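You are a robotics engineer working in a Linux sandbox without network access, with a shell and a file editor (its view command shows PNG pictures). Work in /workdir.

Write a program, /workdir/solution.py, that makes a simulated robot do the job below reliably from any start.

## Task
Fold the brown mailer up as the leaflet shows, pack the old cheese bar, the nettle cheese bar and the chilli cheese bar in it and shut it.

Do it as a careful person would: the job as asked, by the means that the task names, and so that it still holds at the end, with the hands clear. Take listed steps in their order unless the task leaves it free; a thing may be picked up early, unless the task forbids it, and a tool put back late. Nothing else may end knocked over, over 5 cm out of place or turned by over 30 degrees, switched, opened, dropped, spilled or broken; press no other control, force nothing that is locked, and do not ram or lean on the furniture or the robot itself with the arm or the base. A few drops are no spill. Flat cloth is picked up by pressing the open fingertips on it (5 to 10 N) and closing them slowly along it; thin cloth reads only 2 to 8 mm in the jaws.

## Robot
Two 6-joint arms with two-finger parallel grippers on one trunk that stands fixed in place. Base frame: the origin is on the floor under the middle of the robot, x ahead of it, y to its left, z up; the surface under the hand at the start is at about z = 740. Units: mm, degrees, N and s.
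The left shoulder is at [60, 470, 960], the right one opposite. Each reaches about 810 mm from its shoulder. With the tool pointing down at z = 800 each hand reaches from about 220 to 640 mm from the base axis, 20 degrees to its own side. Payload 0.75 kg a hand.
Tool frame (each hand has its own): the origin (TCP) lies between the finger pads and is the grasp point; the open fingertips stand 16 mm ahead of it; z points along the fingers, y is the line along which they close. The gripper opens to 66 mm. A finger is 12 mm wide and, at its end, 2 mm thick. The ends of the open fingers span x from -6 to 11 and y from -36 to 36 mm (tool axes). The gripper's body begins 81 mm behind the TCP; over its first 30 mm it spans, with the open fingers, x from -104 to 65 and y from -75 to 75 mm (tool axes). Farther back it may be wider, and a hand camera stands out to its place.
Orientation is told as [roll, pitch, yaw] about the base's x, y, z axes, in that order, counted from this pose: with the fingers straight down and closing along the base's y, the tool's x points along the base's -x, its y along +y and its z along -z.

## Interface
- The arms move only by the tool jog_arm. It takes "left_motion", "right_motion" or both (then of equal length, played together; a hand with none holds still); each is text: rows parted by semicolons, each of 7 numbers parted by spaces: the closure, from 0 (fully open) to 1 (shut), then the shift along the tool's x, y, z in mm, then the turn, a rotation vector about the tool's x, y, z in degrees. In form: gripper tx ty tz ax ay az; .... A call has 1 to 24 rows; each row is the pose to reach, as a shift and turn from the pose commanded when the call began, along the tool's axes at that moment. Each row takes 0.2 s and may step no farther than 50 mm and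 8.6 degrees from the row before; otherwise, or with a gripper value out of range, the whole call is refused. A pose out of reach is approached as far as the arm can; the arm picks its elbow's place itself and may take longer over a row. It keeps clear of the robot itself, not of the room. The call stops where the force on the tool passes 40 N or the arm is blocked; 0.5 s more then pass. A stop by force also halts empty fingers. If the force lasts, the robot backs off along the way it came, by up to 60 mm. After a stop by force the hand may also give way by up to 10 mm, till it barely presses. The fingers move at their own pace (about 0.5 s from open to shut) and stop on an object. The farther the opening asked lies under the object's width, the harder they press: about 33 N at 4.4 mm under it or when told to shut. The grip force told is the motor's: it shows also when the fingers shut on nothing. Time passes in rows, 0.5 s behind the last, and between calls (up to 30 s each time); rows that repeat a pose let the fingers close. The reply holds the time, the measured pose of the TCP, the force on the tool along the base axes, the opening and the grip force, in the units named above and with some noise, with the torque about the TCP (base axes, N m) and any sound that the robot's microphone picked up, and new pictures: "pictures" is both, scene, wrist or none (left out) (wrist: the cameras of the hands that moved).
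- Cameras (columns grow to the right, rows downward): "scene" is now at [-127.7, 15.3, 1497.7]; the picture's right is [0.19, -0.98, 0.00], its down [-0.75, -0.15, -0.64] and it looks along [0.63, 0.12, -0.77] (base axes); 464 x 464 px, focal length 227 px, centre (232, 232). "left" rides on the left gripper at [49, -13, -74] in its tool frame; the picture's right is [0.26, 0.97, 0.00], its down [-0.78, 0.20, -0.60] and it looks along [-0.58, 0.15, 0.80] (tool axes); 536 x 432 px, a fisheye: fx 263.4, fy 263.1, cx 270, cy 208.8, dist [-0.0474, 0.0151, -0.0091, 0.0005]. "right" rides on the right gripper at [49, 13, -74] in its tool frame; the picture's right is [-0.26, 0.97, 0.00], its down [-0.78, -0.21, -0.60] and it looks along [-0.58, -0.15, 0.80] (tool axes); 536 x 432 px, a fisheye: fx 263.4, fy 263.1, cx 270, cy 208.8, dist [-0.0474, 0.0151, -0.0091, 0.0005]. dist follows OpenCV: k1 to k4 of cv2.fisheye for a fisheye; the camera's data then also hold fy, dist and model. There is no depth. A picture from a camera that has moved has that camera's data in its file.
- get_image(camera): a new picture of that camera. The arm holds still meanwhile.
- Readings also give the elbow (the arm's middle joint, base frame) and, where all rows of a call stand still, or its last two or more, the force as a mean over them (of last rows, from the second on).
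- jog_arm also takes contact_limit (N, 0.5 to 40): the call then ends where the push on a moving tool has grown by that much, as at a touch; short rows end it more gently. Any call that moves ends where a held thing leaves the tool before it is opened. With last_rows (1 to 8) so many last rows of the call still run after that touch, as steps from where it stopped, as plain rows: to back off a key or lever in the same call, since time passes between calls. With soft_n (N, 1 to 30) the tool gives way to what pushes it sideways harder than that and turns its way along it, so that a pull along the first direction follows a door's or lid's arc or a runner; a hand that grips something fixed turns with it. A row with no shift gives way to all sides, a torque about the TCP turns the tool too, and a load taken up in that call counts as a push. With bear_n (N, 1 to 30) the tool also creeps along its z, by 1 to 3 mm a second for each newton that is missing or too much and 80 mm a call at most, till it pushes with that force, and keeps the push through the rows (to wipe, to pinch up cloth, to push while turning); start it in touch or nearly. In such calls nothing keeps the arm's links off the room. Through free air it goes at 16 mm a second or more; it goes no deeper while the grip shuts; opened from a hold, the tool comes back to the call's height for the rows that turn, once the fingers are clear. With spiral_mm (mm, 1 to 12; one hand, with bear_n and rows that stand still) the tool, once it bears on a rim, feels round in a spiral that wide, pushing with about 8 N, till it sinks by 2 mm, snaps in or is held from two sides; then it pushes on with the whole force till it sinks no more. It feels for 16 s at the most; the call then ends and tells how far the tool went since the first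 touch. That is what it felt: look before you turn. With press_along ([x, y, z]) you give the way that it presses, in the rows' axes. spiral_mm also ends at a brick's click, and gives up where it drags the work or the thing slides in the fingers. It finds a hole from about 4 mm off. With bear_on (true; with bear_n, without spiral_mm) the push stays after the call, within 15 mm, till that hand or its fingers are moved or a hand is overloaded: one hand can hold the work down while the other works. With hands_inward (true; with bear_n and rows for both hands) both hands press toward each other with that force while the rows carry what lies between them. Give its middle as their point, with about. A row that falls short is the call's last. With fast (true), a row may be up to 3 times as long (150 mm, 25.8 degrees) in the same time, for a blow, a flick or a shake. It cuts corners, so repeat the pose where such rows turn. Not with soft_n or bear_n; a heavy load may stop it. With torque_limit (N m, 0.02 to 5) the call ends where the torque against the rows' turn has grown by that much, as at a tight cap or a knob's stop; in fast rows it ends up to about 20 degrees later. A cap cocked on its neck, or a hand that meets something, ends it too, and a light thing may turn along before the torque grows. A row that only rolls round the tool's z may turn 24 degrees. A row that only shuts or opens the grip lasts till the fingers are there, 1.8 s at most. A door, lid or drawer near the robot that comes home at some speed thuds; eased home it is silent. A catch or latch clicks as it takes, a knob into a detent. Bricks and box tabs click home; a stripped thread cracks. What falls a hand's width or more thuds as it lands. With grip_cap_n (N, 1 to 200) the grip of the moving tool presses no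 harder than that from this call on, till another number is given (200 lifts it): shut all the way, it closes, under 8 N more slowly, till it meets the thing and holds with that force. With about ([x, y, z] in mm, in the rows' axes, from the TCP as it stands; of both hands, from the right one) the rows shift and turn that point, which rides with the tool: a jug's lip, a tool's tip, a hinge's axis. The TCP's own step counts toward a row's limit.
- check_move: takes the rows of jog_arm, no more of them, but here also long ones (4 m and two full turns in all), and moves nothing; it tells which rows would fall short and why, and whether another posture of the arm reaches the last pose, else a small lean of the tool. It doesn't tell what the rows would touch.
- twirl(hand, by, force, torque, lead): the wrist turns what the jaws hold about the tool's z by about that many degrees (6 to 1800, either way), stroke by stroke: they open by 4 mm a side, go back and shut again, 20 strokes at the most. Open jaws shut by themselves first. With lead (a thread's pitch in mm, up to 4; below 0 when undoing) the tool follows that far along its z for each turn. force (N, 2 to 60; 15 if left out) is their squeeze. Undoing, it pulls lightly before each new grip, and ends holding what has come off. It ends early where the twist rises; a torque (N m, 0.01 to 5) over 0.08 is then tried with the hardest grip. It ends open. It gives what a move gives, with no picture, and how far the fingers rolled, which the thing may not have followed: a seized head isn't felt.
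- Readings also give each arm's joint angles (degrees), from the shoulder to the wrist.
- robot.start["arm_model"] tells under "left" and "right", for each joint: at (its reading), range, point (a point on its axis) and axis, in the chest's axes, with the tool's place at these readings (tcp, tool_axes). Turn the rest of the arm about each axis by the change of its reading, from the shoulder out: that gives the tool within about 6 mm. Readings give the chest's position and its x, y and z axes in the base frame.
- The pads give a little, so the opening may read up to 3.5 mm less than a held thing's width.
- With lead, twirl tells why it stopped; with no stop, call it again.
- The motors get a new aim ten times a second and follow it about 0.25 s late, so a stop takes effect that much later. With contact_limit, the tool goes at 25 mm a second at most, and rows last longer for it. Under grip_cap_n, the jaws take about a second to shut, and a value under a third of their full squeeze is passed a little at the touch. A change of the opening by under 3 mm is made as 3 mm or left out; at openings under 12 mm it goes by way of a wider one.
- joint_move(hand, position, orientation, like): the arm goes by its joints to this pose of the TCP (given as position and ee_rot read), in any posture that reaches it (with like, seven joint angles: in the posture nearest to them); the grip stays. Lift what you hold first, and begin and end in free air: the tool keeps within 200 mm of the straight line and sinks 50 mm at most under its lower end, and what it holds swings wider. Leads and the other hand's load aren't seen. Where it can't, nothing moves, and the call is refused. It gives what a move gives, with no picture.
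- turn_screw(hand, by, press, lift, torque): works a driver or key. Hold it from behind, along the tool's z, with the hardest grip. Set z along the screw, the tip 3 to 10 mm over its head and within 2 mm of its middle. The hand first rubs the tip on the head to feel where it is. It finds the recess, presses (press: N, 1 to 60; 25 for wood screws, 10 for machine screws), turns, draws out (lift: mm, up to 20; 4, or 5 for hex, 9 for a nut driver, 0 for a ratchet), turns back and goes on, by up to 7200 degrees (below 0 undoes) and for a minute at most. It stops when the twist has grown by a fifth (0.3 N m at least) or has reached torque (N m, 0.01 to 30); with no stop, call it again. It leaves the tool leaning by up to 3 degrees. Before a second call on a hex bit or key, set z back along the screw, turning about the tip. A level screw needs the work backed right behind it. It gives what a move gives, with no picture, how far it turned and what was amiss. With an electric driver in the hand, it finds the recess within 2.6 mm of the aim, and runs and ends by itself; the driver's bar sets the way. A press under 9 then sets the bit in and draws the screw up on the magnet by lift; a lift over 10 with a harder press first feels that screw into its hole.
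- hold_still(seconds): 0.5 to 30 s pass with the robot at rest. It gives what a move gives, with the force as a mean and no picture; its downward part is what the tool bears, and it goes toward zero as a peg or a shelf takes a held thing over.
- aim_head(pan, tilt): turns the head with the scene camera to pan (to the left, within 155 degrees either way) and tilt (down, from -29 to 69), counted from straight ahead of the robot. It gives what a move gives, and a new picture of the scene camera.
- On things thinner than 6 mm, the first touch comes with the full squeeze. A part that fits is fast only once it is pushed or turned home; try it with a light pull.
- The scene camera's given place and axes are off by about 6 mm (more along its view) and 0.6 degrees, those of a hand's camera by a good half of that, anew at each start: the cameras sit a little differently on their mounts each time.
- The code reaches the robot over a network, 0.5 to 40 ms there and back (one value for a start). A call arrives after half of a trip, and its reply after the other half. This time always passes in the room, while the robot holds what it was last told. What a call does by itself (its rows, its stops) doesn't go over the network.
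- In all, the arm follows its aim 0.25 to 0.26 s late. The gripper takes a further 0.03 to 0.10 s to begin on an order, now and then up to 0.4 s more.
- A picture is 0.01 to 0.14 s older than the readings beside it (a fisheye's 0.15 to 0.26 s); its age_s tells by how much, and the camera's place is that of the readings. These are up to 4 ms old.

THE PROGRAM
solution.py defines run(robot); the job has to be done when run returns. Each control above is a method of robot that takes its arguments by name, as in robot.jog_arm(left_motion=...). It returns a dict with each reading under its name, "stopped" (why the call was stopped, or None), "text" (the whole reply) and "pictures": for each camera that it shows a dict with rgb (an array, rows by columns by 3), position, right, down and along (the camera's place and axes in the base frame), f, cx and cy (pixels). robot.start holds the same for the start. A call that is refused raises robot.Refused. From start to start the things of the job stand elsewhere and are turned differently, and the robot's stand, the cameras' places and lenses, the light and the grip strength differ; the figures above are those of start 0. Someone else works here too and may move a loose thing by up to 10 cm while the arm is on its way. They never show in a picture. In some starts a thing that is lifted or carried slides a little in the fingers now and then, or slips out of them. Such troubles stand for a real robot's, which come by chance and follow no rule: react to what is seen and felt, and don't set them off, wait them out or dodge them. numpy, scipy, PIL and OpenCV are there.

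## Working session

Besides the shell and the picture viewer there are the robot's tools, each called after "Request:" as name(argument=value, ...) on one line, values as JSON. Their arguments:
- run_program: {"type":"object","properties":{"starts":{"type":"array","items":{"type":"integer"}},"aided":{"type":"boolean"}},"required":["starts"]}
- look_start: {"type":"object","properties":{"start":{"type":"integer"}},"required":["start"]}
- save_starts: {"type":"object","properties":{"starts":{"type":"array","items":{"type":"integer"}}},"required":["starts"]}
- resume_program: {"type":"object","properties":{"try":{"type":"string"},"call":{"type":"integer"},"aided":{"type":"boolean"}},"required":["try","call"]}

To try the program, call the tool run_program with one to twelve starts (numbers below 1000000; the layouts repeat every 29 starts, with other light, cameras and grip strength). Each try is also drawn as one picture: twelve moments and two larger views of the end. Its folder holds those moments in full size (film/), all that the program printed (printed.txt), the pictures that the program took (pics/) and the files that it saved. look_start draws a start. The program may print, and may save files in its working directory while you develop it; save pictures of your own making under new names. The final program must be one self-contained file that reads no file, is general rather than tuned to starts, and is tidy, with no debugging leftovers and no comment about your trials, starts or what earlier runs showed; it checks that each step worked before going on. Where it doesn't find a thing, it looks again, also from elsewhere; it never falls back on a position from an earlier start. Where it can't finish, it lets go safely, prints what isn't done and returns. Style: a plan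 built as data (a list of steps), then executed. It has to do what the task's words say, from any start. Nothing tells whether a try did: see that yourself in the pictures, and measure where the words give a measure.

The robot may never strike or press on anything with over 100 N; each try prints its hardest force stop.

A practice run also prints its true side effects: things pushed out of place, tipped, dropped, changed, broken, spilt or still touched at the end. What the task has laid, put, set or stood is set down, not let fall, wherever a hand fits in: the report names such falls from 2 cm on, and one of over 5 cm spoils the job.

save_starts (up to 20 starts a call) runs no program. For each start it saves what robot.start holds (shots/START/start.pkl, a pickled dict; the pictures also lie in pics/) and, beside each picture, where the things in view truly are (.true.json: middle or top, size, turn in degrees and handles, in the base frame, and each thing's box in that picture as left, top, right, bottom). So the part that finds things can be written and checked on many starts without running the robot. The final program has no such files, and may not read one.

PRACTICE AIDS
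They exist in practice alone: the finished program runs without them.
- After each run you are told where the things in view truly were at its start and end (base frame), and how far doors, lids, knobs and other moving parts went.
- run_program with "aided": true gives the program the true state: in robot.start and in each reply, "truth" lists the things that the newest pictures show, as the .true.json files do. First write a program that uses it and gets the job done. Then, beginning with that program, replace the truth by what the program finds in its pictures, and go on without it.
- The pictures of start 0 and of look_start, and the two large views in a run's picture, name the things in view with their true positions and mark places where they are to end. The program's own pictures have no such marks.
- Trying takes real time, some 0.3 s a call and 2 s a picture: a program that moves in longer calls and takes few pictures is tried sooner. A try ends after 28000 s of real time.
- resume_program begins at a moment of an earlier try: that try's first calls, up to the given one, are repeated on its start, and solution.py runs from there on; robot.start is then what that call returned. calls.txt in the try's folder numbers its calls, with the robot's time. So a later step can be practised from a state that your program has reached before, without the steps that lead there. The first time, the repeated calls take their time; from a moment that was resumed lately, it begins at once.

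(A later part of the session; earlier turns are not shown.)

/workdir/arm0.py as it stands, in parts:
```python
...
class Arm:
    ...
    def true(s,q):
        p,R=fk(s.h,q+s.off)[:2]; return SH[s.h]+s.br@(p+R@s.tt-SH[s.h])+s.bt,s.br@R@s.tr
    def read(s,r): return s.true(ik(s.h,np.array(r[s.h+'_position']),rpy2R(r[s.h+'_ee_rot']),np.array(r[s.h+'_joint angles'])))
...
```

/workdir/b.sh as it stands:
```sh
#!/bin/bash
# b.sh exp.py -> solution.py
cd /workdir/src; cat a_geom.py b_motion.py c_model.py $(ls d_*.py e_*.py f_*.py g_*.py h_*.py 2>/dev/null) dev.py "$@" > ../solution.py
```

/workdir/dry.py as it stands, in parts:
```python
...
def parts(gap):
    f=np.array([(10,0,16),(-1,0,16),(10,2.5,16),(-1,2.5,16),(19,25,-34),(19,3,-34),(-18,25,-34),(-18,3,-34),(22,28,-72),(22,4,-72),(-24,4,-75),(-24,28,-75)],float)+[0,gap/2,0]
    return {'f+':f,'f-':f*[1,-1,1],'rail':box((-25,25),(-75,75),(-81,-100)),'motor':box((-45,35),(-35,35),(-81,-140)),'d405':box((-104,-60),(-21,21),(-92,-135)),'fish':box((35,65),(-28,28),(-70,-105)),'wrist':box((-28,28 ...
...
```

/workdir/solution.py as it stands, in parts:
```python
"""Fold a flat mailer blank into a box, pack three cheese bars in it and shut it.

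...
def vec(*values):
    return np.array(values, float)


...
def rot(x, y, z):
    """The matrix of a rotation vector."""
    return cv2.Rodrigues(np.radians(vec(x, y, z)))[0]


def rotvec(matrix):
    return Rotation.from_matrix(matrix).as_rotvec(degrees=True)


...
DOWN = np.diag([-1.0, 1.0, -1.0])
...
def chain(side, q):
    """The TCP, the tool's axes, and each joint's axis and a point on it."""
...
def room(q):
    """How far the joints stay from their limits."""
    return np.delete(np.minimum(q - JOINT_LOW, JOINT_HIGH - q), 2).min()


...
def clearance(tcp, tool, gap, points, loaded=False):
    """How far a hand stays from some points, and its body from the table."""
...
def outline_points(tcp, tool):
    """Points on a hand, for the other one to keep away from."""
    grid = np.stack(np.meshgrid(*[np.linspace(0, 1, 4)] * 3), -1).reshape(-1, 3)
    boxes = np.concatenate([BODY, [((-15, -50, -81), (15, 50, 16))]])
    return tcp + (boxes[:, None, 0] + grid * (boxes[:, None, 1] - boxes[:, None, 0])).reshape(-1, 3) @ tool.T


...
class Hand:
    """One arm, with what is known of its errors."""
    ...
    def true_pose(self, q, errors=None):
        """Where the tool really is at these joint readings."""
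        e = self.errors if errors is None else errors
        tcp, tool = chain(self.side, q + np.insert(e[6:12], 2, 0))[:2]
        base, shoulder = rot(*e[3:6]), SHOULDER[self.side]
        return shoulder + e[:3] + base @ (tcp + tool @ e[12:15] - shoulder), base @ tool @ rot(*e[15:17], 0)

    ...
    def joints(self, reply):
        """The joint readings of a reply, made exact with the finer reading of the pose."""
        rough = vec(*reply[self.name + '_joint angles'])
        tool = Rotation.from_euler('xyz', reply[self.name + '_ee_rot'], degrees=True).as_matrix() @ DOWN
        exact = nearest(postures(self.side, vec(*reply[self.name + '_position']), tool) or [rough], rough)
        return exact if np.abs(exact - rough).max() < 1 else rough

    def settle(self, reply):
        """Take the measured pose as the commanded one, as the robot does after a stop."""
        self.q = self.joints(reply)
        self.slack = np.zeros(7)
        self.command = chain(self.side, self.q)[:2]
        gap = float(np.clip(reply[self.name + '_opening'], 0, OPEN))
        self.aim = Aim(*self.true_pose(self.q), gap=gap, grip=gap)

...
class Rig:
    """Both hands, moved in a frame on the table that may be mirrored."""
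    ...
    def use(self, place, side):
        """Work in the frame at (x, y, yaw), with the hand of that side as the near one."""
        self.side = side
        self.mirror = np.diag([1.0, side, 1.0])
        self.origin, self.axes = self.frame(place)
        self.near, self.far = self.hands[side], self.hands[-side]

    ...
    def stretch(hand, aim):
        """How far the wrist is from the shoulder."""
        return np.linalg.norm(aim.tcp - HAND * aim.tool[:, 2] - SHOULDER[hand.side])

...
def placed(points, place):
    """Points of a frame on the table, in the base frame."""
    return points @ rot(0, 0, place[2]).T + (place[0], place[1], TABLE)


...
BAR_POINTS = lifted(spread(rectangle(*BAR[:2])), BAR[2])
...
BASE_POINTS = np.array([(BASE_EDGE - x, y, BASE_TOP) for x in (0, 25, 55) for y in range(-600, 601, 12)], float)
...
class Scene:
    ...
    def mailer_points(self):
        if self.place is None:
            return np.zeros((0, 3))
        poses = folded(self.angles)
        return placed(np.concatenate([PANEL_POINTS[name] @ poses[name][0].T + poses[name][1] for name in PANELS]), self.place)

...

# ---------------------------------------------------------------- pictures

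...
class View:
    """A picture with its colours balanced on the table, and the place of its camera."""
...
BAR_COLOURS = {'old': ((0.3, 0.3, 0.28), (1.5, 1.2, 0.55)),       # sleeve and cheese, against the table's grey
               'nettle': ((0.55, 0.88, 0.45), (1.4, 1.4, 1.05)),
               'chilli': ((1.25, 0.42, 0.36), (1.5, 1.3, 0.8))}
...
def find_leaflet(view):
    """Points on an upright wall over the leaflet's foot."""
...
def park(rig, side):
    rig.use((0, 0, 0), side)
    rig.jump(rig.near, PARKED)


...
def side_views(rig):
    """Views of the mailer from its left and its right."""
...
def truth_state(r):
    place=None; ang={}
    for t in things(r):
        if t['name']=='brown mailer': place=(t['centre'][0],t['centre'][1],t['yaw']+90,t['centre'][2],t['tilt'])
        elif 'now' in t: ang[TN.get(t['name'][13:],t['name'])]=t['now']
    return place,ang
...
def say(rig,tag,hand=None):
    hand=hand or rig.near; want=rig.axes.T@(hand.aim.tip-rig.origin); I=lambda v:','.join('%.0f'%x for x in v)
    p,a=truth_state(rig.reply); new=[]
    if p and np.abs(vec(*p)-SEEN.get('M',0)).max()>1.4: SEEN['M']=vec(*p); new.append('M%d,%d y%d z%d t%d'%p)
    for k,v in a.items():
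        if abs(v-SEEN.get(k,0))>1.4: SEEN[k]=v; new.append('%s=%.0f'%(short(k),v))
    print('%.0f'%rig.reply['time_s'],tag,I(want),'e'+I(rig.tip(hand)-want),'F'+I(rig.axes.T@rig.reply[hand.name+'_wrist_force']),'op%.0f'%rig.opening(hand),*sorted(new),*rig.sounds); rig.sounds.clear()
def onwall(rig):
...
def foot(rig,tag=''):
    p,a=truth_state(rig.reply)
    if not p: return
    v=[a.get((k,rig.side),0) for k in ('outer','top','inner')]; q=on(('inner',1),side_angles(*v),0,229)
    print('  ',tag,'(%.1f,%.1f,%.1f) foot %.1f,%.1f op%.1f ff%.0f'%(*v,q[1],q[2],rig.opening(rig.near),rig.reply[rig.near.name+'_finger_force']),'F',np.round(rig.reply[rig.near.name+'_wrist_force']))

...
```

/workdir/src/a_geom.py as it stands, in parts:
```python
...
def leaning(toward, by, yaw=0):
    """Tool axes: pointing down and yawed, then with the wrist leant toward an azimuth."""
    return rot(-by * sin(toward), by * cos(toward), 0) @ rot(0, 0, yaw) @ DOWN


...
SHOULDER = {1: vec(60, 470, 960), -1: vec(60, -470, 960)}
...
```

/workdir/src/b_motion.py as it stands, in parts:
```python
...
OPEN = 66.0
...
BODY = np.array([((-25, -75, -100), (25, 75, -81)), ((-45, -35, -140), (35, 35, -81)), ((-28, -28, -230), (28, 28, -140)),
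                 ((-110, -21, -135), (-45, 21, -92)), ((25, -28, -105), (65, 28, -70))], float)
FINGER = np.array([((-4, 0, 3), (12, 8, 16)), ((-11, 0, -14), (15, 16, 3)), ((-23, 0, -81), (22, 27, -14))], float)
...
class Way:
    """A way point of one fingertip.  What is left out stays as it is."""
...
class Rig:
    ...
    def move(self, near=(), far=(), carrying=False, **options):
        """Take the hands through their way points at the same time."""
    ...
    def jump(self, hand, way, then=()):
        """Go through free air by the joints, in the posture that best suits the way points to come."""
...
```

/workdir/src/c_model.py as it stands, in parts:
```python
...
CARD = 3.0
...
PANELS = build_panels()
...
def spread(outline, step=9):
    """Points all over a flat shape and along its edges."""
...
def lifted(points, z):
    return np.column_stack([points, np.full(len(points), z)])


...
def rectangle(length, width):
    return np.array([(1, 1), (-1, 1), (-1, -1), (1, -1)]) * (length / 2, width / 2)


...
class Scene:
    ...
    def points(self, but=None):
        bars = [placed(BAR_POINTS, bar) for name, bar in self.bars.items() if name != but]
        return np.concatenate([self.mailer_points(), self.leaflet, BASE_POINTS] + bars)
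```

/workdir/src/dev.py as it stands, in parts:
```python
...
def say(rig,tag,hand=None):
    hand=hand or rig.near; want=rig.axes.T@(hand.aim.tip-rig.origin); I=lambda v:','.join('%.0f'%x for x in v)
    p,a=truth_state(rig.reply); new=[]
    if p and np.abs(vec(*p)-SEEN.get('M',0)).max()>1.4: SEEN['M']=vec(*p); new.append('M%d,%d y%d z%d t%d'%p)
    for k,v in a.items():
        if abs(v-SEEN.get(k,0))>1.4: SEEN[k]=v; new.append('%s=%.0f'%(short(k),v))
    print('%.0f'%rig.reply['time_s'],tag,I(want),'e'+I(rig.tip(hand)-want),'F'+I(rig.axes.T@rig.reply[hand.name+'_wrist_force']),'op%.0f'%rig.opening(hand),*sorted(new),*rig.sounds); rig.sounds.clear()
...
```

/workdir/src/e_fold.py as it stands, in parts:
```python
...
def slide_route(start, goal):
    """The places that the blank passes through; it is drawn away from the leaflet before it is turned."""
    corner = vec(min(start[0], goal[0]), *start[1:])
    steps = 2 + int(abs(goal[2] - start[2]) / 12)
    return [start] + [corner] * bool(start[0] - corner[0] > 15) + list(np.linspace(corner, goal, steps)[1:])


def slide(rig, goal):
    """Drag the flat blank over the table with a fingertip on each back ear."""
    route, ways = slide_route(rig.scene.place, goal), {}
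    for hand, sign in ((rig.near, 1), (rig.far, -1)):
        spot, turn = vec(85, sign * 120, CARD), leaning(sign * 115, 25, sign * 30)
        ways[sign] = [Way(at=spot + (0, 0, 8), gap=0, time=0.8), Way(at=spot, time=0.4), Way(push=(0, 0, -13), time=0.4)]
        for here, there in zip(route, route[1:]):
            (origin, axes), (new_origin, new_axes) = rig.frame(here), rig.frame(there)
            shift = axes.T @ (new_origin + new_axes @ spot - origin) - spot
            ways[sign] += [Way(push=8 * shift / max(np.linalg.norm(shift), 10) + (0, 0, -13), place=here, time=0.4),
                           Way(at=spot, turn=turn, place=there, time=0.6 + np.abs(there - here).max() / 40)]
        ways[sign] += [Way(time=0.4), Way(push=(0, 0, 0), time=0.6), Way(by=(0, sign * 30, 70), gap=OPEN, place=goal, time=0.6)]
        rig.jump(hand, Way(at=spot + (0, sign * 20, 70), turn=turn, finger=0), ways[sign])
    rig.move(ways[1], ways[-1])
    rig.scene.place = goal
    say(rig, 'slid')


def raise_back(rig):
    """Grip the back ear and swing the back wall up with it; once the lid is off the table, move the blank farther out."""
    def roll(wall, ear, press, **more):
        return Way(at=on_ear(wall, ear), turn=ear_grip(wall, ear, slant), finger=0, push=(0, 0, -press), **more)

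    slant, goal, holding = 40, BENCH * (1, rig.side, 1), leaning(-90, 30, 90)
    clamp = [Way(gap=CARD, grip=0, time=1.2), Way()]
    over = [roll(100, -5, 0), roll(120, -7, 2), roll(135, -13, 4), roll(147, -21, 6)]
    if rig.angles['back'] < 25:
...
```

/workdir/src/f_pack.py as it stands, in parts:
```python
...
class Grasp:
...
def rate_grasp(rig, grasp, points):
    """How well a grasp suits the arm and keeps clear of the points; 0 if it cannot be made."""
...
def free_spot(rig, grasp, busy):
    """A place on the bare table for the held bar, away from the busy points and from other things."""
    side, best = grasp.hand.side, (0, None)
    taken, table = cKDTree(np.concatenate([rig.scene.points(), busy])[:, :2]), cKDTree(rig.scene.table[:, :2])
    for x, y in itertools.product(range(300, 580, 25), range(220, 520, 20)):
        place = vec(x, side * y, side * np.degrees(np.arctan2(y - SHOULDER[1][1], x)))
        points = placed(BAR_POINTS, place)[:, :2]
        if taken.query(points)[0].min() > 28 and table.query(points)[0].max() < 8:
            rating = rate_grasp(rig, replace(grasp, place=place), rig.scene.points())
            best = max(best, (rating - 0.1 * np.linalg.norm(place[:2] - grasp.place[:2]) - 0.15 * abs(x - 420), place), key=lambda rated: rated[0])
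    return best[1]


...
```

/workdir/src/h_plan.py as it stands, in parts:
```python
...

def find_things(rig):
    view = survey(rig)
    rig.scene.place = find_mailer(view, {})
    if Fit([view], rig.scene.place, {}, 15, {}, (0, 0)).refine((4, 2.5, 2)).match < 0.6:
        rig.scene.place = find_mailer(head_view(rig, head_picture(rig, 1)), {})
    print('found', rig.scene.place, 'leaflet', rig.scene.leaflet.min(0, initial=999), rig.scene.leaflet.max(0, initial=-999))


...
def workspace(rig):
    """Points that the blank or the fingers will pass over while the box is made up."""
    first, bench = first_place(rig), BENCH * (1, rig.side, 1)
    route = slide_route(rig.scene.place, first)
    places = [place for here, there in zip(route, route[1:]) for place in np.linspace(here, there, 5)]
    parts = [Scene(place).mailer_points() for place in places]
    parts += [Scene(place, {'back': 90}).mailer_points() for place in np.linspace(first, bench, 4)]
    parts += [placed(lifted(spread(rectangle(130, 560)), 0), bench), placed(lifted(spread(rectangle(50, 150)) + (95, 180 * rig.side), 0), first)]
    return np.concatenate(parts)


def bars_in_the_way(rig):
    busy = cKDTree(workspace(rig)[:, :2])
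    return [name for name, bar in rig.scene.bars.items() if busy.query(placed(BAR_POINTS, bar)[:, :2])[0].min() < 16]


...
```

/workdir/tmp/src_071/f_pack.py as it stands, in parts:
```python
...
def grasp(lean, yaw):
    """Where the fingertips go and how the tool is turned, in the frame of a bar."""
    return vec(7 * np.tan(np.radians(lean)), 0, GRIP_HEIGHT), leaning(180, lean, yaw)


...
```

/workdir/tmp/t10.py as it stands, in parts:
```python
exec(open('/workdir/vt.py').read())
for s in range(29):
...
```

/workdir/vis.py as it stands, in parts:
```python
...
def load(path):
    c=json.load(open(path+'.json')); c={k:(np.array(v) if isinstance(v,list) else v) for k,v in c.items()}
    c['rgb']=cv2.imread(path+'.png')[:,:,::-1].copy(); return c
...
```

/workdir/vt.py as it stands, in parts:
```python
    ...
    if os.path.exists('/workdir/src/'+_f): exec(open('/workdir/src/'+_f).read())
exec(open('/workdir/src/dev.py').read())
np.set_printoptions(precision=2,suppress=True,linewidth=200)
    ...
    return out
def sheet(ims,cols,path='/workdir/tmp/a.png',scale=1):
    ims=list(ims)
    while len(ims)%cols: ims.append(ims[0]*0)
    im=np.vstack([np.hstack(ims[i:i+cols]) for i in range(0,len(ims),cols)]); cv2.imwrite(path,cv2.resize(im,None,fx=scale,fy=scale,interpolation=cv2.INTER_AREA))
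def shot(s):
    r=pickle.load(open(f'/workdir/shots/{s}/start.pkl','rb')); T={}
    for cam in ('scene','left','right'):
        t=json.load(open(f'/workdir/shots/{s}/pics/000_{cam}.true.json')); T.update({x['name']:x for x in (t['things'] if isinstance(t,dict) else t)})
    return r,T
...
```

```bash
cd /workdir && cat > dry2.py <<'E'
"""dry run of the whole plan on saved layouts, vision replaced by truth: python3 dry2.py [starts]"""
import sys, pickle, json, time, numpy as np, io, contextlib
G={}; exec(open('solution.py').read(),G); globals().update({k:v for k,v in G.items() if not k.startswith('__')})
def shot(s):
    r=pickle.load(open(f'/workdir/shots/{s}/start.pkl','rb')); T={}
    for cam in ('scene','left','right'):
        t=json.load(open(f'/workdir/shots/{s}/pics/000_{cam}.true.json')); T.update({x['name']:x for x in (t['things'] if isinstance(t,dict) else t)})
    return r,T
class Fake:
    class Refused(Exception): pass
    def __init__(s,start):
        s.start,s.T=shot(start); s.t=0; s.start['fake']=True; s.q={n:np.array(s.start[n+'_joint angles']) for n in ('left','right')}; s.rig=None; s.worst={}; s.step=''; s.calls=0; s.log=[]
    def reply(s):
        s.calls+=1; r={'stopped':None,'time_s':s.t,'pictures':{},'fake':True,'heard':'click'}
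        for n,sd_ in (('left',1),('right',-1)):
            p,R=chain(sd_,s.q[n])[:2]; r.update({n+'_position':p.tolist(),n+'_ee_rot':Rotation.from_matrix(R@DOWN).as_euler('xyz',degrees=True).tolist(),n+'_joint angles':s.q[n].tolist(),n+'_opening':s.rig.hands[sd_].aim.gap,n+'_wrist_force':[0,0,0],n+'_finger_force':0})
        return r
    def note(s,k,v,lim):
        if v<lim: s.worst[s.step,k]=min(s.worst.get((s.step,k),99),v)
    def check(s,h,tcp,tool,gap,jump):
        sc=s.rig.scene; o=s.rig.hands[-h.side].aim; far=np.array([[0,0,0.]])
        t=clearance(tcp,tool,gap,far)
        for k,P,lim in [('leaf',sc.leaflet,10),('base',BASE_POINTS,6)]+[(n,placed(BAR_POINTS,b),3) for n,b in sc.bars.items()]+([('box',sc.mailer_points(),5),('hand',outline_points(o.tcp,o.tool),15)] if jump else []):
            c=clearance(tcp,tool,gap,P,h.loaded and jump)
            if c<t: s.note(k+'J'*jump,c,lim)
        s.note('table',t,4)
    def joint_move(s,hand,position,orientation,like):
        h=s.rig.hands[1 if hand=='left' else -1]; q0=s.q[hand]; q1=np.array(like)
        for t in np.linspace(0,1,5)[1:]: s.check(h,*h.true_pose(q0+(q1-q0)*t),h.aim.gap,True)
        s.t+=.8+np.abs(q1-q0).max()/60; s.q[hand]=q1; return s.reply()
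    def jog_arm(s,**k):
        for n in ('left','right'):
            if n+'_motion' in k:
                rows=np.array([[float(x) for x in r.split()] for r in k[n+'_motion'].split(';')]); d=np.diff(np.vstack([np.zeros(7),rows]),axis=0)
                st=[np.linalg.norm(rotvec(rot(*a[4:]).T@rot(*b[4:]))) for a,b in zip(np.vstack([np.zeros(7),rows]),rows)]
                s.note('STEP',50-np.linalg.norm(d[:,1:4],axis=1).max(),0); s.note('TURN',8.6-max(st),0)
                s.q[n]=s.rig.hands[1 if n=='left' else -1].q
        s.t+=len(rows)*.2+.5; return s.reply()
    def hold_still(s,seconds): s.t+=seconds; return s.reply()
_init=Rig.__init__; _follow=Hand.follow
def init(self,robot,scene): _init(self,robot,scene); robot.rig=self
def follow(h,aim):
    r=_follow(h,aim); fake.n=getattr(fake,'n',0)+1
    if fake.n%3==0: fake.check(h,aim.tcp,aim.tool,aim.gap,False); fake.note('reach',603-Rig.stretch(h,aim),0); fake.note('limit',room(h.q),2)
    return r
Rig.__init__=init; Hand.follow=follow
def survey_(rig):
    for side in (1,-1): park(rig,side)
    sc=rig.scene
    if sc.place is None:
        T=fake.T; m=T['brown mailer']; sc.place=vec(*m['centre'][:2],m['yaw']+90); sc.bars={n:vec(*T[n+' cheese bar']['centre'][:2],T[n+' cheese bar']['yaw']) for n in BAR_COLOURS}
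        sc.leaflet=find_leaflet(View(fake.start['pictures']['scene'])); sc.table=np.array([(x,y,740.) for x in range(250,700,6) for y in range(-450,490,6)])
def look_(rig):
    side=rig.side; side_views(rig); rig.scene.before={}; rig.use(rig.scene.place,side); return [None]
def learn(rig): rig.learnt=True
def mark_(rig,step): fake.step=step.name[:22]; fake.log.append('%s@%.0f'%(step.name[:12],fake.t))
G.update(survey=survey_,find_things=survey_,look=look_,learn_arms=learn,snapshots=lambda rig,*h:[None]*len(h),hand_view=lambda h,p:None,find_bar=lambda v,n,mid,size,base=0:(1,vec(*mid)),say=lambda *a:None,foot=lambda *a:None,mark=mark_)
for st in map(int,sys.argv[1:] or range(29)):
    fake=Fake(st); t=time.time(); out=io.StringIO()
    with contextlib.redirect_stdout(out): G['run'](fake)
    L=[l.strip() for l in out.getvalue().split('\n') if l and not l.startswith('    in box') and 'None' not in l]
    print(st,'lead',fake.rig.lead,'t%.0f c%d cpu%.0f'%(fake.t,fake.calls,time.time()-t),' | '.join(L)[:400],'\n     ',' '.join('%s/%s:%.0f'%(a[:14],b,v) for (a,b),v in fake.worst.items()),flush=True)
E
timeout 500 python3 dry2.py 19 0 20
```

```text
19 lead -1 t846 c418 cpu5 moved nettle [425.  220.  -30.5] | done 
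      roll the left /old:0 pack the old c/old:0 pack the nettl/nettle:0 pack the chill/chilli:0
0 lead -1 t852 c423 cpu5 moved chilli [ 425.  -400.     9.4] | done 
      lay the blank /chilli:0 roll the right/chilli:0 pack the old c/old:0 pack the nettl/nettle:0 pack the chill/chilli:0
20 lead 1 t123 c93 cpu2 moved chilli [ 425. -340.   17.] | lay the blank out: the right hand cannot reach | lay the blank out: the right hand cannot reach | lay the blank out: the right hand cannot reach | lay the blank out: the right hand cannot reach | not done: lay the blank out; raise the back wall; raise the front wall; fold the left ears in; fold the right ears in; stand the walls upright; roll the right side wall  
      lay the blank /chilli:0
```

```bash
cd /workdir && python3 - <<'E'
p='src/e_fold.py'; s=open(p).read()
a=s.index('def slide(rig'); b=s.index('def raise_back')
s=s[:a]+'''def slide(rig, goal):
    """Drag the flat blank over the table with a fingertip on each back ear."""
    route, ways = slide_route(rig.scene.place, goal), {}
    rig.use((0, 0, 0), 1)
    for side, hand in rig.hands.items():
        spots = [placed(vec(85, side * 120, CARD), place) - rig.origin for place in route]
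        ways[side] = [Way(at=spots[0] + (0, 0, 8), gap=0, time=0.8), Way(at=spots[0], time=0.4), Way(push=(0, 0, -13), time=0.4)]
        for here, there, shift in zip(route, route[1:], np.diff(spots, axis=0)):
            ways[side] += [Way(push=8 * shift / max(np.linalg.norm(shift), 10) + (0, 0, -13), time=0.4),
                           Way(by=shift, speed=500, time=0.6 + np.abs((there - here) * (1, 1, 2)).max() / 40)]
        ways[side] += [Way(time=0.4), Way(push=(0, 0, 0), time=0.6), Way(by=(0, side * 30, 70), gap=OPEN, time=0.6)]
        rig.jump(hand, Way(at=spots[0] + (0, side * 20, 70), turn=leaning(side * 115, 25, side * 30), finger=0), ways[side])
    rig.move(ways[1], ways[-1])
    rig.scene.place = goal
    say(rig, 'slid')


'''+s[b:]
open(p,'w').write(s)
s=open('dry2.py').read()
s=s.replace("for n,b in sc.bars.items()]+","for n,b in sc.bars.items() if np.linalg.norm(tcp[:2]-b[:2])>25]+")
s=s.replace("        s.note('table',t,4)\n","        s.note('table',t,4); LOW.append((s.step,sc.place,s.rig.lead,tcp,tool,gap))\n").replace("class Fake:","LOW=[]\nclass Fake:")
s+="pickle.dump(LOW,open('tmp/low.pkl','wb'))\n"
open('dry2.py','w').write(s)
E
./b.sh; python3 dry2.py 20; cat > tmp/t11.py <<'E'
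exec(open('/workdir/vt.py').read())
L=pickle.load(open('/workdir/tmp/low.pkl','rb'))
grid=np.stack(np.meshgrid(*[np.linspace(0,1,8)]*3),-1).reshape(-1,3)
im=np.full((800,1200,3),255,np.uint8)
def px(P): return np.c_[600-P[:,1],800-P[:,0]].astype(int)
for g in range(-600,601,50): cv2.line(im,(600-g,0),(600-g,800),(220,220,220)); cv2.putText(im,str(g),(590-g,790),0,.4,(0,0,0))
for g in range(0,800,50): cv2.line(im,(0,800-g),(1200,800-g),(220,220,220)); cv2.putText(im,str(g),(0,800-g),0,.4,(0,0,0))
for pl,c in (((380,10,0),(0,150,200)),((300,70,8),(200,200,0))):
    for n,p in PANELS.items(): cv2.polylines(im,[px(placed(lifted(p.outline,0),pl))],True,c)
for lim,col in ((32,(150,150,255)),(22,(0,0,200))):
  for step,place,lead,tcp,tool,gap in L:
    if step.startswith(('pack','lay','find')): continue
    f=FINGER+(0,gap/2,0); boxes=np.concatenate([BODY,f,np.sort(f*(1,-1,1),axis=1)])
    P=tcp+(boxes[:,None,0]+grid*(boxes[:,None,1]-boxes[:,None,0])).reshape(-1,3)@tool.T
    for u in px(P[P[:,2]<740+lim]): cv2.circle(im,tuple(u),2,col,-1)
cv2.imwrite('/workdir/tmp/a.png',im[150:])
E
python3 tmp/t11.py
```

```text
20 lead 1 t865 c428 cpu5 moved chilli [ 425. -340.   17.] | done 
      roll the right/chilli:0
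```

View /workdir/tmp/a.png

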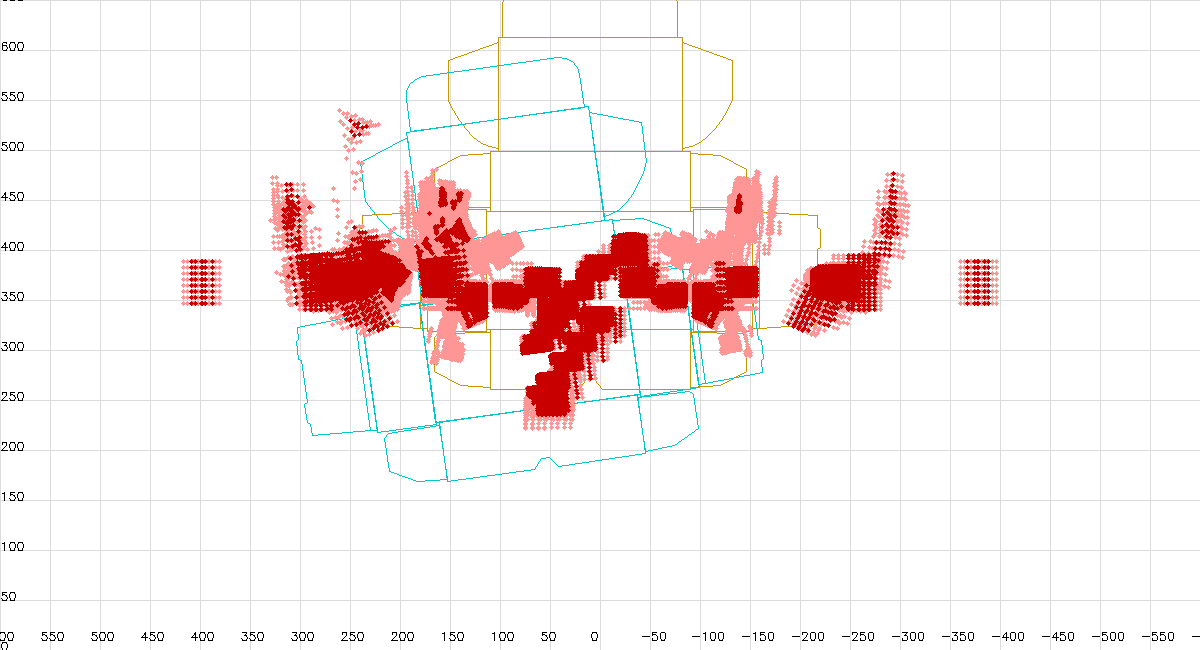

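```bash
cd /workdir && python3 - <<'E'
p='src/h_plan.py'; s=open(p).read()
s=s.replace('''    parts += [placed(lifted(spread(rectangle(130, 560)), 0), bench), placed(lifted(spread(rectangle(50, 150)) + (95, 180 * rig.side), 0), first)]
    return np.concatenate(parts)''','''    for x, y, length, width in LOW_PASSES:
        parts.append(placed(lifted(spread(rectangle(length, width)) + (x, y * rig.side), 0), bench))
    return np.concatenate(parts)''')
s=s.replace('''def find_things''','''# Where the hands come low over the table, from the bench: middle, length and width of each area.
LOW_PASSES = ((-10, 0, 100, 590), (-12, 0, 44, 816), (50, 302, 80, 24), (50, -302, 80, 24), (145, 235, 20, 20))


def find_things''',1)
s=s.replace(".min() < 16]",".min() < 14]")
open(p,'w').write(s)
p='src/f_pack.py'; s=open(p).read()
s=s.replace('''    for x, y in itertools.product(range(300, 580, 25), range(220, 520, 20)):
        place = vec(x, side * y, side * np.degrees(np.arctan2(y - SHOULDER[1][1], x)))''','''    for x, y, skew in itertools.product(range(280, 600, 20), range(200, 540, 20), (0, -30, 30)):
        place = vec(x, side * y, side * np.degrees(np.arctan2(y - SHOULDER[1][1], x)) + skew)''')
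s=s.replace('''            rating = rate_grasp(rig, replace(grasp, place=place), rig.scene.points())
            best = max(best, (rating - 0.1 * np.linalg.norm(place[:2] - grasp.place[:2]) - 0.15 * abs(x - 420), place), key=lambda rated: rated[0])''','''            rating = min(rate_grasp(rig, way, things) for way in (replace(grasp, place=place), Grasp(grasp.hand, place, 180, 22)))
            best = max(best, (rating - 0.1 * np.linalg.norm(place[:2] - grasp.place[:2]) - 0.1 * abs(x - 440), place), key=lambda rated: rated[0])''')
s=s.replace('''    side, best = grasp.hand.side, (0, None)
    taken, table = cKDTree(np.concatenate([rig.scene.points(), busy])[:, :2])''','''    side, things, best = grasp.hand.side, rig.scene.points(), (0, None)
    taken, table = cKDTree(np.concatenate([things, busy])[:, :2])''')
s=s.replace(".min() > 28 and",".min() > 25 and")
open(p,'w').write(s)
E
./b.sh; (python3 dry2.py $(seq 0 14) > tmp/d1.txt &  python3 dry2.py $(seq 15 28) > tmp/d2.txt; wait); cat tmp/d1.txt tmp/d2.txt | grep -v '^ *$' | cut -c1-330
```

```text
0 lead 1 t878 c441 cpu6 moved nettle [460.  440.  -33.7] | moved chilli [ 520.  -200.    -2.6] | done 
1 lead 1 t865 c432 cpu5 moved nettle [520.  360.  -41.9] | done 
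2 lead 1 t890 c449 cpu6 moved old [460.  440.  -33.7] | moved chilli [ 520.  -220.    -4.3] | done 
3 lead -1 t926 c471 cpu8 moved old [520.  200.  -57.4] | moved nettle [440.  440.  -33.9] | moved chilli [ 480.  -380.    40.6] | done 
4 lead -1 t886 c444 cpu6 moved old [440.  440.  -33.9] | moved chilli [ 480.  -380.    40.6] | done 
5 lead 1 t924 c471 cpu8 moved old [500.  380.  -40.2] | moved nettle [580. 440. -33.] | moved chilli [ 480.  -380.   -19.4] | done 
6 lead 1 t869 c432 cpu5 moved old [480.  380.  -40.6] | done 
7 lead 1 t901 c453 cpu6 moved old [560. 320. -45.] | moved chilli [ 480.  -380.   -19.4] | done 
8 lead 1 t878 c441 cpu6 moved old [540.  320.  -45.5] | moved chilli [ 480.  -380.   -19.4] | done 
9 lead -1 t907 c459 cpu6 moved old [480.  380.  -40.6] | moved chilli [ 480.  -380.    40.6] | done 
10 lead -1 t923 c468 cpu8 moved old [440.  440.  -33.9] | moved nettle [520. 340. -44.] | moved chilli [ 480.  -380.    40.6] | done 
11 lead -1 t834 c412 cpu4 done 
12 lead -1 t891 c449 cpu7 moved old [520.  200.  -57.4] | moved nettle [440.  440.  -33.9] | done 
13 lead 1 t866 c432 cpu5 moved old [540.  320.  -45.5] | done 
14 lead 1 t894 c448 cpu6 moved old [460.  440.   26.3] | moved chilli [ 500.  -360.    42.4] | done 
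15 lead -1 t897 c452 cpu6 moved old [440.  440.  -33.9] | moved chilli [ 480.  -380.    40.6] | done 
16 lead 1 t924 c468 cpu7 moved old [460.  440.  -33.7] | moved nettle [540.  320.  -45.5] | moved chilli [ 520.  -220.    55.7] | done 
17 lead -1 t904 c455 cpu6 moved old [440.  440.  -33.9] | moved chilli [ 480.  -380.    40.6] | done 
18 lead -1 t887 c444 cpu7 moved nettle [480.  380.  -40.6] | moved chilli [ 480.  -400.   -21.7] | done 
19 lead 1 t928 c471 cpu9 moved old [460.  440.  -33.7] | moved chilli [ 480.  -400.   -21.7] | moved nettle [480.  200.  -59.4] | done 
20 lead -1 t899 c452 cpu7 moved nettle [480.  380.  -40.6] | moved chilli [ 480.  -380.    40.6] | done 
21 lead -1 t885 c445 cpu6 moved old [440.  440.  -33.9] | moved chilli [ 480.  -380.    40.6] | done 
22 lead 1 t838 c414 cpu4 done 
23 lead -1 t872 c436 cpu5 moved chilli [ 480.  -380.    40.6] | done 
24 lead -1 t918 c466 cpu8 moved old [440.  440.  -33.9] | moved nettle [520. 340. -44.] | moved chilli [ 480.  -400.   -21.7] | done 
25 lead -1 t925 c470 cpu8 moved old [520.  220.  -55.7] | moved nettle [440.  440.  -33.9] | moved chilli [ 480.  -400.   -21.7] | done 
26 lead 1 t889 c447 cpu6 moved old [540.  320.  -45.5] | moved chilli [ 480.  -380.   -19.4] | done 
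27 lead -1 t889 c449 cpu6 moved nettle [440.  440.  -33.9] | moved chilli [ 480.  -380.    40.6] | done 
28 lead -1 t861 c427 cpu4 moved chilli [ 540.  -320.    45.5] | done 
```

```bash
cd /workdir && cat >> src/dev.py <<'E'
import builtins
def print(*a,**k):
    if globals().get('DRY') or not globals().get('LOGGING',True): return builtins.print(*a,**k)
    with open('log.txt','a') as f: builtins.print(*a,file=f)
    t=' '.join(map(str,a))
    if t.startswith(('done','not done')): builtins.print(t[:150])
E
sed -i "s/^G={}; exec/G={'DRY':1}; exec/" dry2.py dry.py; sed -i "s/^exec(open('\/workdir\/src\/dev.py').read())/LOGGING=False; exec(open('\/workdir\/src\/dev.py').read())/" vt.py
./b.sh
```

```text
(no output)
```

Request:
run_program(starts=[19,0,11], aided=true)

```text
start 19: the program ran to its end; ended at 441 s after 299 calls; force stops 0; side effects: none; picture: runs/072_start19/film.png
truly, at the start (base frame, mm): brown mailer middle [370.0, 39.0, 741.0], turned -95.0 degrees; old cheese bar middle [411.0, 369.0, 749.0], turned -141.0 degrees; brown mailer inside top [374.0, 39.0, 743.0], turned -95.0 degrees; nettle cheese bar middle [654.0, 180.0, 749.0], turned -92.0 degrees; chilli cheese bar middle [436.0, -393.0, 749.0], turned 121.0 degrees; brown mailer left inner wall middle [387.0, 236.0, 741.0], turned to 0.0 degrees (shut 90.0, open 0.0); brown mailer left wall top middle [384.0, 204.0, 741.0], turned to 0.0 degrees (shut 90.0, open 0.0); brown mailer left outer wall middle [382.0, 172.0, 741.0], turned to -0.0 degrees (shut 90.0, open 0.0); brown mailer left back ear middle [468.0, 157.0, 741.0], turned to 0.0 degrees (shut 90.0, open 0.0); brown mailer left front ear middle [294.0, 172.0, 741.0], turned to -0.0 degrees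 (shut 90.0, open 0.0); brown mailer right wall top middle [356.0, -126.0, 741.0], turned to 0.0 degrees (shut 90.0, open 0.0); brown mailer right inner wall middle [353.0, -158.0, 741.0], turned to 0.0 degrees (shut 90.0, open 0.0); brown mailer right outer wall middle [359.0, -93.0, 741.0], turned to -0.0 degrees (shut 90.0, open 0.0); brown mailer right front ear middle [272.0, -79.0, 741.0], turned to -0.0 degrees (shut 90.0, open 0.0); brown mailer left lid wing middle [556.0, 137.0, 741.0], turned to 0.0 degrees (shut 90.0, open 0.0); brown mailer right back ear middle [446.0, -94.0, 741.0], turned to 0.0 degrees (shut 90.0, open 0.0)
truly, at the end (base frame, mm): brown mailer middle [367.0, 9.0, 741.0], turned -92.0 degrees; old cheese bar middle [435.0, 483.0, 749.0], turned 153.0 degrees; brown mailer inside top [371.0, 8.0, 743.0], turned -92.0 degrees; nettle cheese bar middle [654.0, 180.0, 749.0], turned -92.0 degrees; chilli cheese bar middle [446.0, -495.0, 749.0], turned -33.0 degrees; brown mailer left inner wall middle [375.0, 206.0, 743.0], turned to 1.1 degrees (shut 90.0, open 0.0); brown mailer right inner wall middle [358.0, -189.0, 742.0], turned to -0.2 degrees (shut 90.0, open 0.0); brown mailer left wall top middle [374.0, 174.0, 742.0], turned to 1.0 degrees (shut 90.0, open 0.0); brown mailer left front ear middle [306.0, 137.0, 769.0], turned to -12.1 degrees (shut 90.0, open 0.0); brown mailer right lid wing middle [444.0, -109.0, 857.0], turned to 0.0 degrees (shut 90.0, open 0.0); brown mailer right wall top middle [360.0, -157.0, 742.0], turned to -0.2 degrees (shut 90.0, open 0.0); brown mailer left lid wing middle [453.0, 119.0, 857.0], turned to 0.1 degrees (shut 90.0, open 0.0); brown mailer right front ear middle [295.0, -114.0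, 769.0], turned to -12.1 degrees (shut 90.0, open 0.0); brown mailer left outer wall middle [373.0, 141.0, 742.0], turned to 0.1 degrees (shut 90.0, open 0.0); brown mailer right outer wall middle [361.0, -124.0, 742.0], turned to 0.3 degrees (shut 90.0, open 0.0); brown mailer right back ear middle [426.0, -120.0, 769.0], turned to -1.1 degrees (shut 90.0, open 0.0)
truly, parts that move: brown mailer left inner wall turns from 90 (shut) to 0 (open) degrees: 0 at the start, 0 to 2.3 on the way, 1.1 at the end; brown mailer left wall top turns from 90 (shut) to 0 (open) degrees: 0 at the start, 0 to 2.6 on the way, 1 at the end; brown mailer left outer wall turns from 90 (shut) to 0 (open) degrees: -0 at the start, -0 to 1.7 on the way, 0.1 at the end; brown mailer left back ear turns from 90 (shut) to 0 (open) degrees: 0 at the start, -16.7 to 48.4 on the way, 4 at the end; brown mailer left front ear turns from 90 (shut) to 0 (open) degrees: -0 at the start, -27 to 0.8 on the way, -12.1 at the end; brown mailer right wall top turns from 90 (shut) to 0 (open) degrees: 0 at the start, -0.3 to 0 on the way, -0.2 at the end; brown mailer right inner wall turns from 90 (shut) to 0 (open) degrees: 0 at the start, -0.2 to 0 on the way, -0.2 at the end; brown mailer right outer wall turns from 90 (shut) to 0 (open) degrees: -0 at the start, -0 to 0.3 on the way, 0.3 at the end
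not done: raise the front wall; fold the left ears in; fold the right ears in; stand the walls upright; roll the right side wall in; roll the left sid

start 0: the program ran to its end; ended at 496 s after 337 calls; force stops 1, the hardest at 40 N; side effects: none; picture: runs/072_start0/film.png
truly, at the start (base frame, mm): brown mailer middle [294.0, 18.0, 741.0], turned -78.0 degrees; old cheese bar middle [312.0, 483.0, 749.0], turned 85.0 degrees; brown mailer inside top [298.0, 19.0, 743.0], turned -78.0 degrees; nettle cheese bar middle [341.0, 338.0, 749.0], turned -34.0 degrees; chilli cheese bar middle [487.0, -175.0, 749.0], turned -15.0 degrees; brown mailer front wall middle [208.0, 0.0, 741.0], turned to 0.0 degrees (shut 90.0, open 0.0); brown mailer back wall middle [381.0, 36.0, 741.0], turned to -0.0 degrees (shut 90.0, open 0.0); brown mailer left inner wall middle [254.0, 212.0, 741.0], turned to 0.0 degrees (shut 90.0, open 0.0); brown mailer left back ear middle [354.0, 159.0, 741.0], turned to 0.0 degrees (shut 90.0, open 0.0); brown mailer right outer wall middle [321.0, -112.0, 741.0], turned to -0.0 degrees (shut 90.0, open 0.0); brown mailer left wall top middle [260.0, 180.0, 741.0], turned to 0.0 degrees (shut 90.0, open 0.0); brown mailer right front ear middle [235.0, -123.0, 741.0], turned to -0.0 degrees (shut 90.0, open 0.0); brown mailer left outer wall middle [267.0, 148.0, 741.0], turned to -0.0 degrees (shut 90.0, open 0.0); brown mailer right back ear middle [405.0, -88.0, 741.0], turned to 0.0 degrees (shut 90.0, open 0.0); brown mailer right wall top middle [328.0, -145.0, 741.0], turned to 0.0 degrees (shut 90.0, open 0.0); brown mailer left lid wing middle [444.0, 165.0, 741.0], turned to 0.0 degrees (shut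 90.0, open 0.0)
truly, at the end (base frame, mm): brown mailer middle [365.0, 7.0, 741.0], turned -95.0 degrees; old cheese bar middle [312.0, 483.0, 749.0], turned 85.0 degrees; brown mailer inside top [369.0, 6.0, 743.0], turned -95.0 degrees; nettle cheese bar middle [441.0, 457.0, 749.0], turned 148.0 degrees; chilli cheese bar middle [555.0, -259.0, 749.0], turned 170.0 degrees; brown mailer left inner wall middle [381.0, 204.0, 742.0], turned to 0.1 degrees (shut 90.0, open 0.0); brown mailer right inner wall middle [349.0, -191.0, 742.0], turned to -0.1 degrees (shut 90.0, open 0.0); brown mailer left wall top middle [378.0, 172.0, 742.0], turned to 0.2 degrees (shut 90.0, open 0.0); brown mailer left front ear middle [309.0, 137.0, 769.0], turned to -10.3 degrees (shut 90.0, open 0.0); brown mailer right lid wing middle [436.0, -113.0, 857.0], turned to 0.0 degrees (shut 90.0, open 0.0); brown mailer right wall top middle [352.0, -159.0, 742.0], turned to -0.2 degrees (shut 90.0, open 0.0); brown mailer left lid wing middle [454.0, 114.0, 857.0], turned to 0.1 degrees (shut 90.0, open 0.0); brown mailer right front ear middle [289.0, -113.0, 769.0], turned to -10.3 degrees (shut 90.0, open 0.0); brown mailer left outer wall middle [376.0, 139.0, 742.0], turned to 0.1 degrees (shut 90.0, open 0.0); brown mailer right back ear middle [419.0, -124.0, 769.0], turned to -1.0 degrees (shut 90.0, open 0.0); brown mailer right outer wall middle [354.0, -126.0, 742.0], turned to 0.2 degrees (shut 90.0, open 0.0)
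truly, parts that move: brown mailer front wall turns from 90 (shut) to 0 (open) degrees: 0 at the start, 0 to 144.9 on the way, 85.3 at the end; brown mailer back wall turns from 90 (shut) to 0 (open) degrees: -0 at the start, -0 to 142.6 on the way, 79.6 at the end; brown mailer left inner wall turns from 90 (shut) to 0 (open) degrees: 0 at the start, 0 to 0.1 on the way, 0.1 at the end; brown mailer left back ear turns from 90 (shut) to 0 (open) degrees: 0 at the start, -20.2 to 50.6 on the way, 4.2 at the end; brown mailer right outer wall turns from 90 (shut) to 0 (open) degrees: -0 at the start, -0 to 0.2 on the way, 0.2 at the end; brown mailer left wall top turns from 90 (shut) to 0 (open) degrees: 0 at the start, 0 to 0.2 on the way, 0.2 at the end; brown mailer right front ear turns from 90 (shut) to 0 (open) degrees: -0 at the start, -23.9 to 0.1 on the way, -10.3 at the end; brown mailer left outer wall turns from 90 (shut) to 0 (open) degrees: -0 at the start, -0 to 1.3 on the way, 0.1 at the end
not done: raise the front wall; fold the left ears in; fold the right ears in; stand the walls upright; roll the right side wall in; roll the left sid

start 11: the program ran to its end; ended at 424 s after 285 calls; force stops 1, the hardest at 40 N; side effects: none; picture: runs/072_start11/film.png
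truly, at the start (base frame, mm): brown mailer middle [342.0, -30.0, 741.0], turned -74.0 degrees; old cheese bar middle [581.0, 212.0, 749.0], turned 157.0 degrees; brown mailer inside top [346.0, -29.0, 743.0], turned -74.0 degrees; nettle cheese bar middle [538.0, 345.0, 749.0], turned -44.0 degrees; chilli cheese bar middle [528.0, -352.0, 749.0], turned -137.0 degrees; brown mailer right outer wall middle [378.0, -158.0, 741.0], turned to -0.0 degrees (shut 90.0, open 0.0); brown mailer right wall top middle [387.0, -190.0, 741.0], turned to 0.0 degrees (shut 90.0, open 0.0); brown mailer right inner wall middle [395.0, -221.0, 741.0], turned to 0.0 degrees (shut 90.0, open 0.0); brown mailer right front ear middle [292.0, -175.0, 741.0], turned to -0.0 degrees (shut 90.0, open 0.0); brown mailer right back ear middle [460.0, -128.0, 741.0], turned to 0.0 degrees (shut 90.0, open 0.0); brown mailer left inner wall middle [289.0, 161.0, 741.0], turned to 0.0 degrees (shut 90.0, open 0.0); brown mailer left wall top middle [298.0, 130.0, 741.0], turned to 0.0 degrees (shut 90.0, open 0.0); brown mailer left outer wall middle [307.0, 98.0, 741.0], turned to -0.0 degrees (shut 90.0, open 0.0); brown mailer left back ear middle [392.0, 115.0, 741.0], turned to 0.0 degrees (shut 90.0, open 0.0); brown mailer front wall middle [257.0, -54.0, 741.0], turned to 0.0 degrees (shut 90.0, open 0.0); brown mailer back wall middle [428.0, -7.0, 741.0], turned to -0.0 degrees (shut 90.0, open 0.0)
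truly, at the end (base frame, mm): brown mailer middle [358.0, -5.0, 741.0], turned -86.0 degrees; old cheese bar middle [581.0, 212.0, 749.0], turned 157.0 degrees; brown mailer inside top [362.0, -5.0, 743.0], turned -86.0 degrees; nettle cheese bar middle [538.0, 345.0, 749.0], turned -44.0 degrees; chilli cheese bar middle [528.0, -352.0, 749.0], turned -137.0 degrees; brown mailer right inner wall middle [372.0, -203.0, 743.0], turned to 1.1 degrees (shut 90.0, open 0.0); brown mailer left inner wall middle [345.0, 192.0, 742.0], turned to -0.0 degrees (shut 90.0, open 0.0); brown mailer right wall top middle [369.0, -171.0, 742.0], turned to 1.0 degrees (shut 90.0, open 0.0); brown mailer right front ear middle [301.0, -135.0, 769.0], turned to -10.8 degrees (shut 90.0, open 0.0); brown mailer right lid wing middle [447.0, -113.0, 857.0], turned to 0.1 degrees (shut 90.0, open 0.0); brown mailer left lid wing middle [431.0, 113.0, 857.0], turned to 0.1 degrees (shut 90.0, open 0.0); brown mailer left wall top middle [347.0, 160.0, 742.0], turned to -0.0 degrees (shut 90.0, open 0.0); brown mailer right outer wall middle [367.0, -138.0, 742.0], turned to 0.1 degrees (shut 90.0, open 0.0); brown mailer left front ear middle [284.0, 115.0, 769.0], turned to -10.8 degrees (shut 90.0, open 0.0); brown mailer right back ear middle [429.0, -127.0, 770.0], turned to 4.0 degrees (shut 90.0, open 0.0); brown mailer left back ear middle [414.0, 125.0, 769.0], turned to -1.2 degrees (shut 90.0, open 0.0)
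truly, parts that move: brown mailer right outer wall turns from 90 (shut) to 0 (open) degrees: -0 at the start, -0 to 1.7 on the way, 0.1 at the end; brown mailer right wall top turns from 90 (shut) to 0 (open) degrees: 0 at the start, 0 to 2.4 on the way, 1 at the end; brown mailer right inner wall turns from 90 (shut) to 0 (open) degrees: 0 at the start, 0 to 2.1 on the way, 1.1 at the end; brown mailer right front ear turns from 90 (shut) to 0 (open) degrees: -0 at the start, -25 to 1 on the way, -10.8 at the end; brown mailer right back ear turns from 90 (shut) to 0 (open) degrees: 0 at the start, -16.9 to 49 on the way, 4 at the end; brown mailer left inner wall turns from 90 (shut) to 0 (open) degrees: 0 at the start, 0 to 0 on the way, -0 at the end; brown mailer left wall top turns from 90 (shut) to 0 (open) degrees: 0 at the start, 0 to 0 on the way, -0 at the end; brown mailer left outer wall turns from 90 (shut) to 0 (open) degrees: -0 at the start, -0 to 0.7 on the way, 0.1 at the end
not done: raise the front wall; fold the left ears in; fold the right ears in; stand the walls upright; roll the right side wall in; roll the left sid
```

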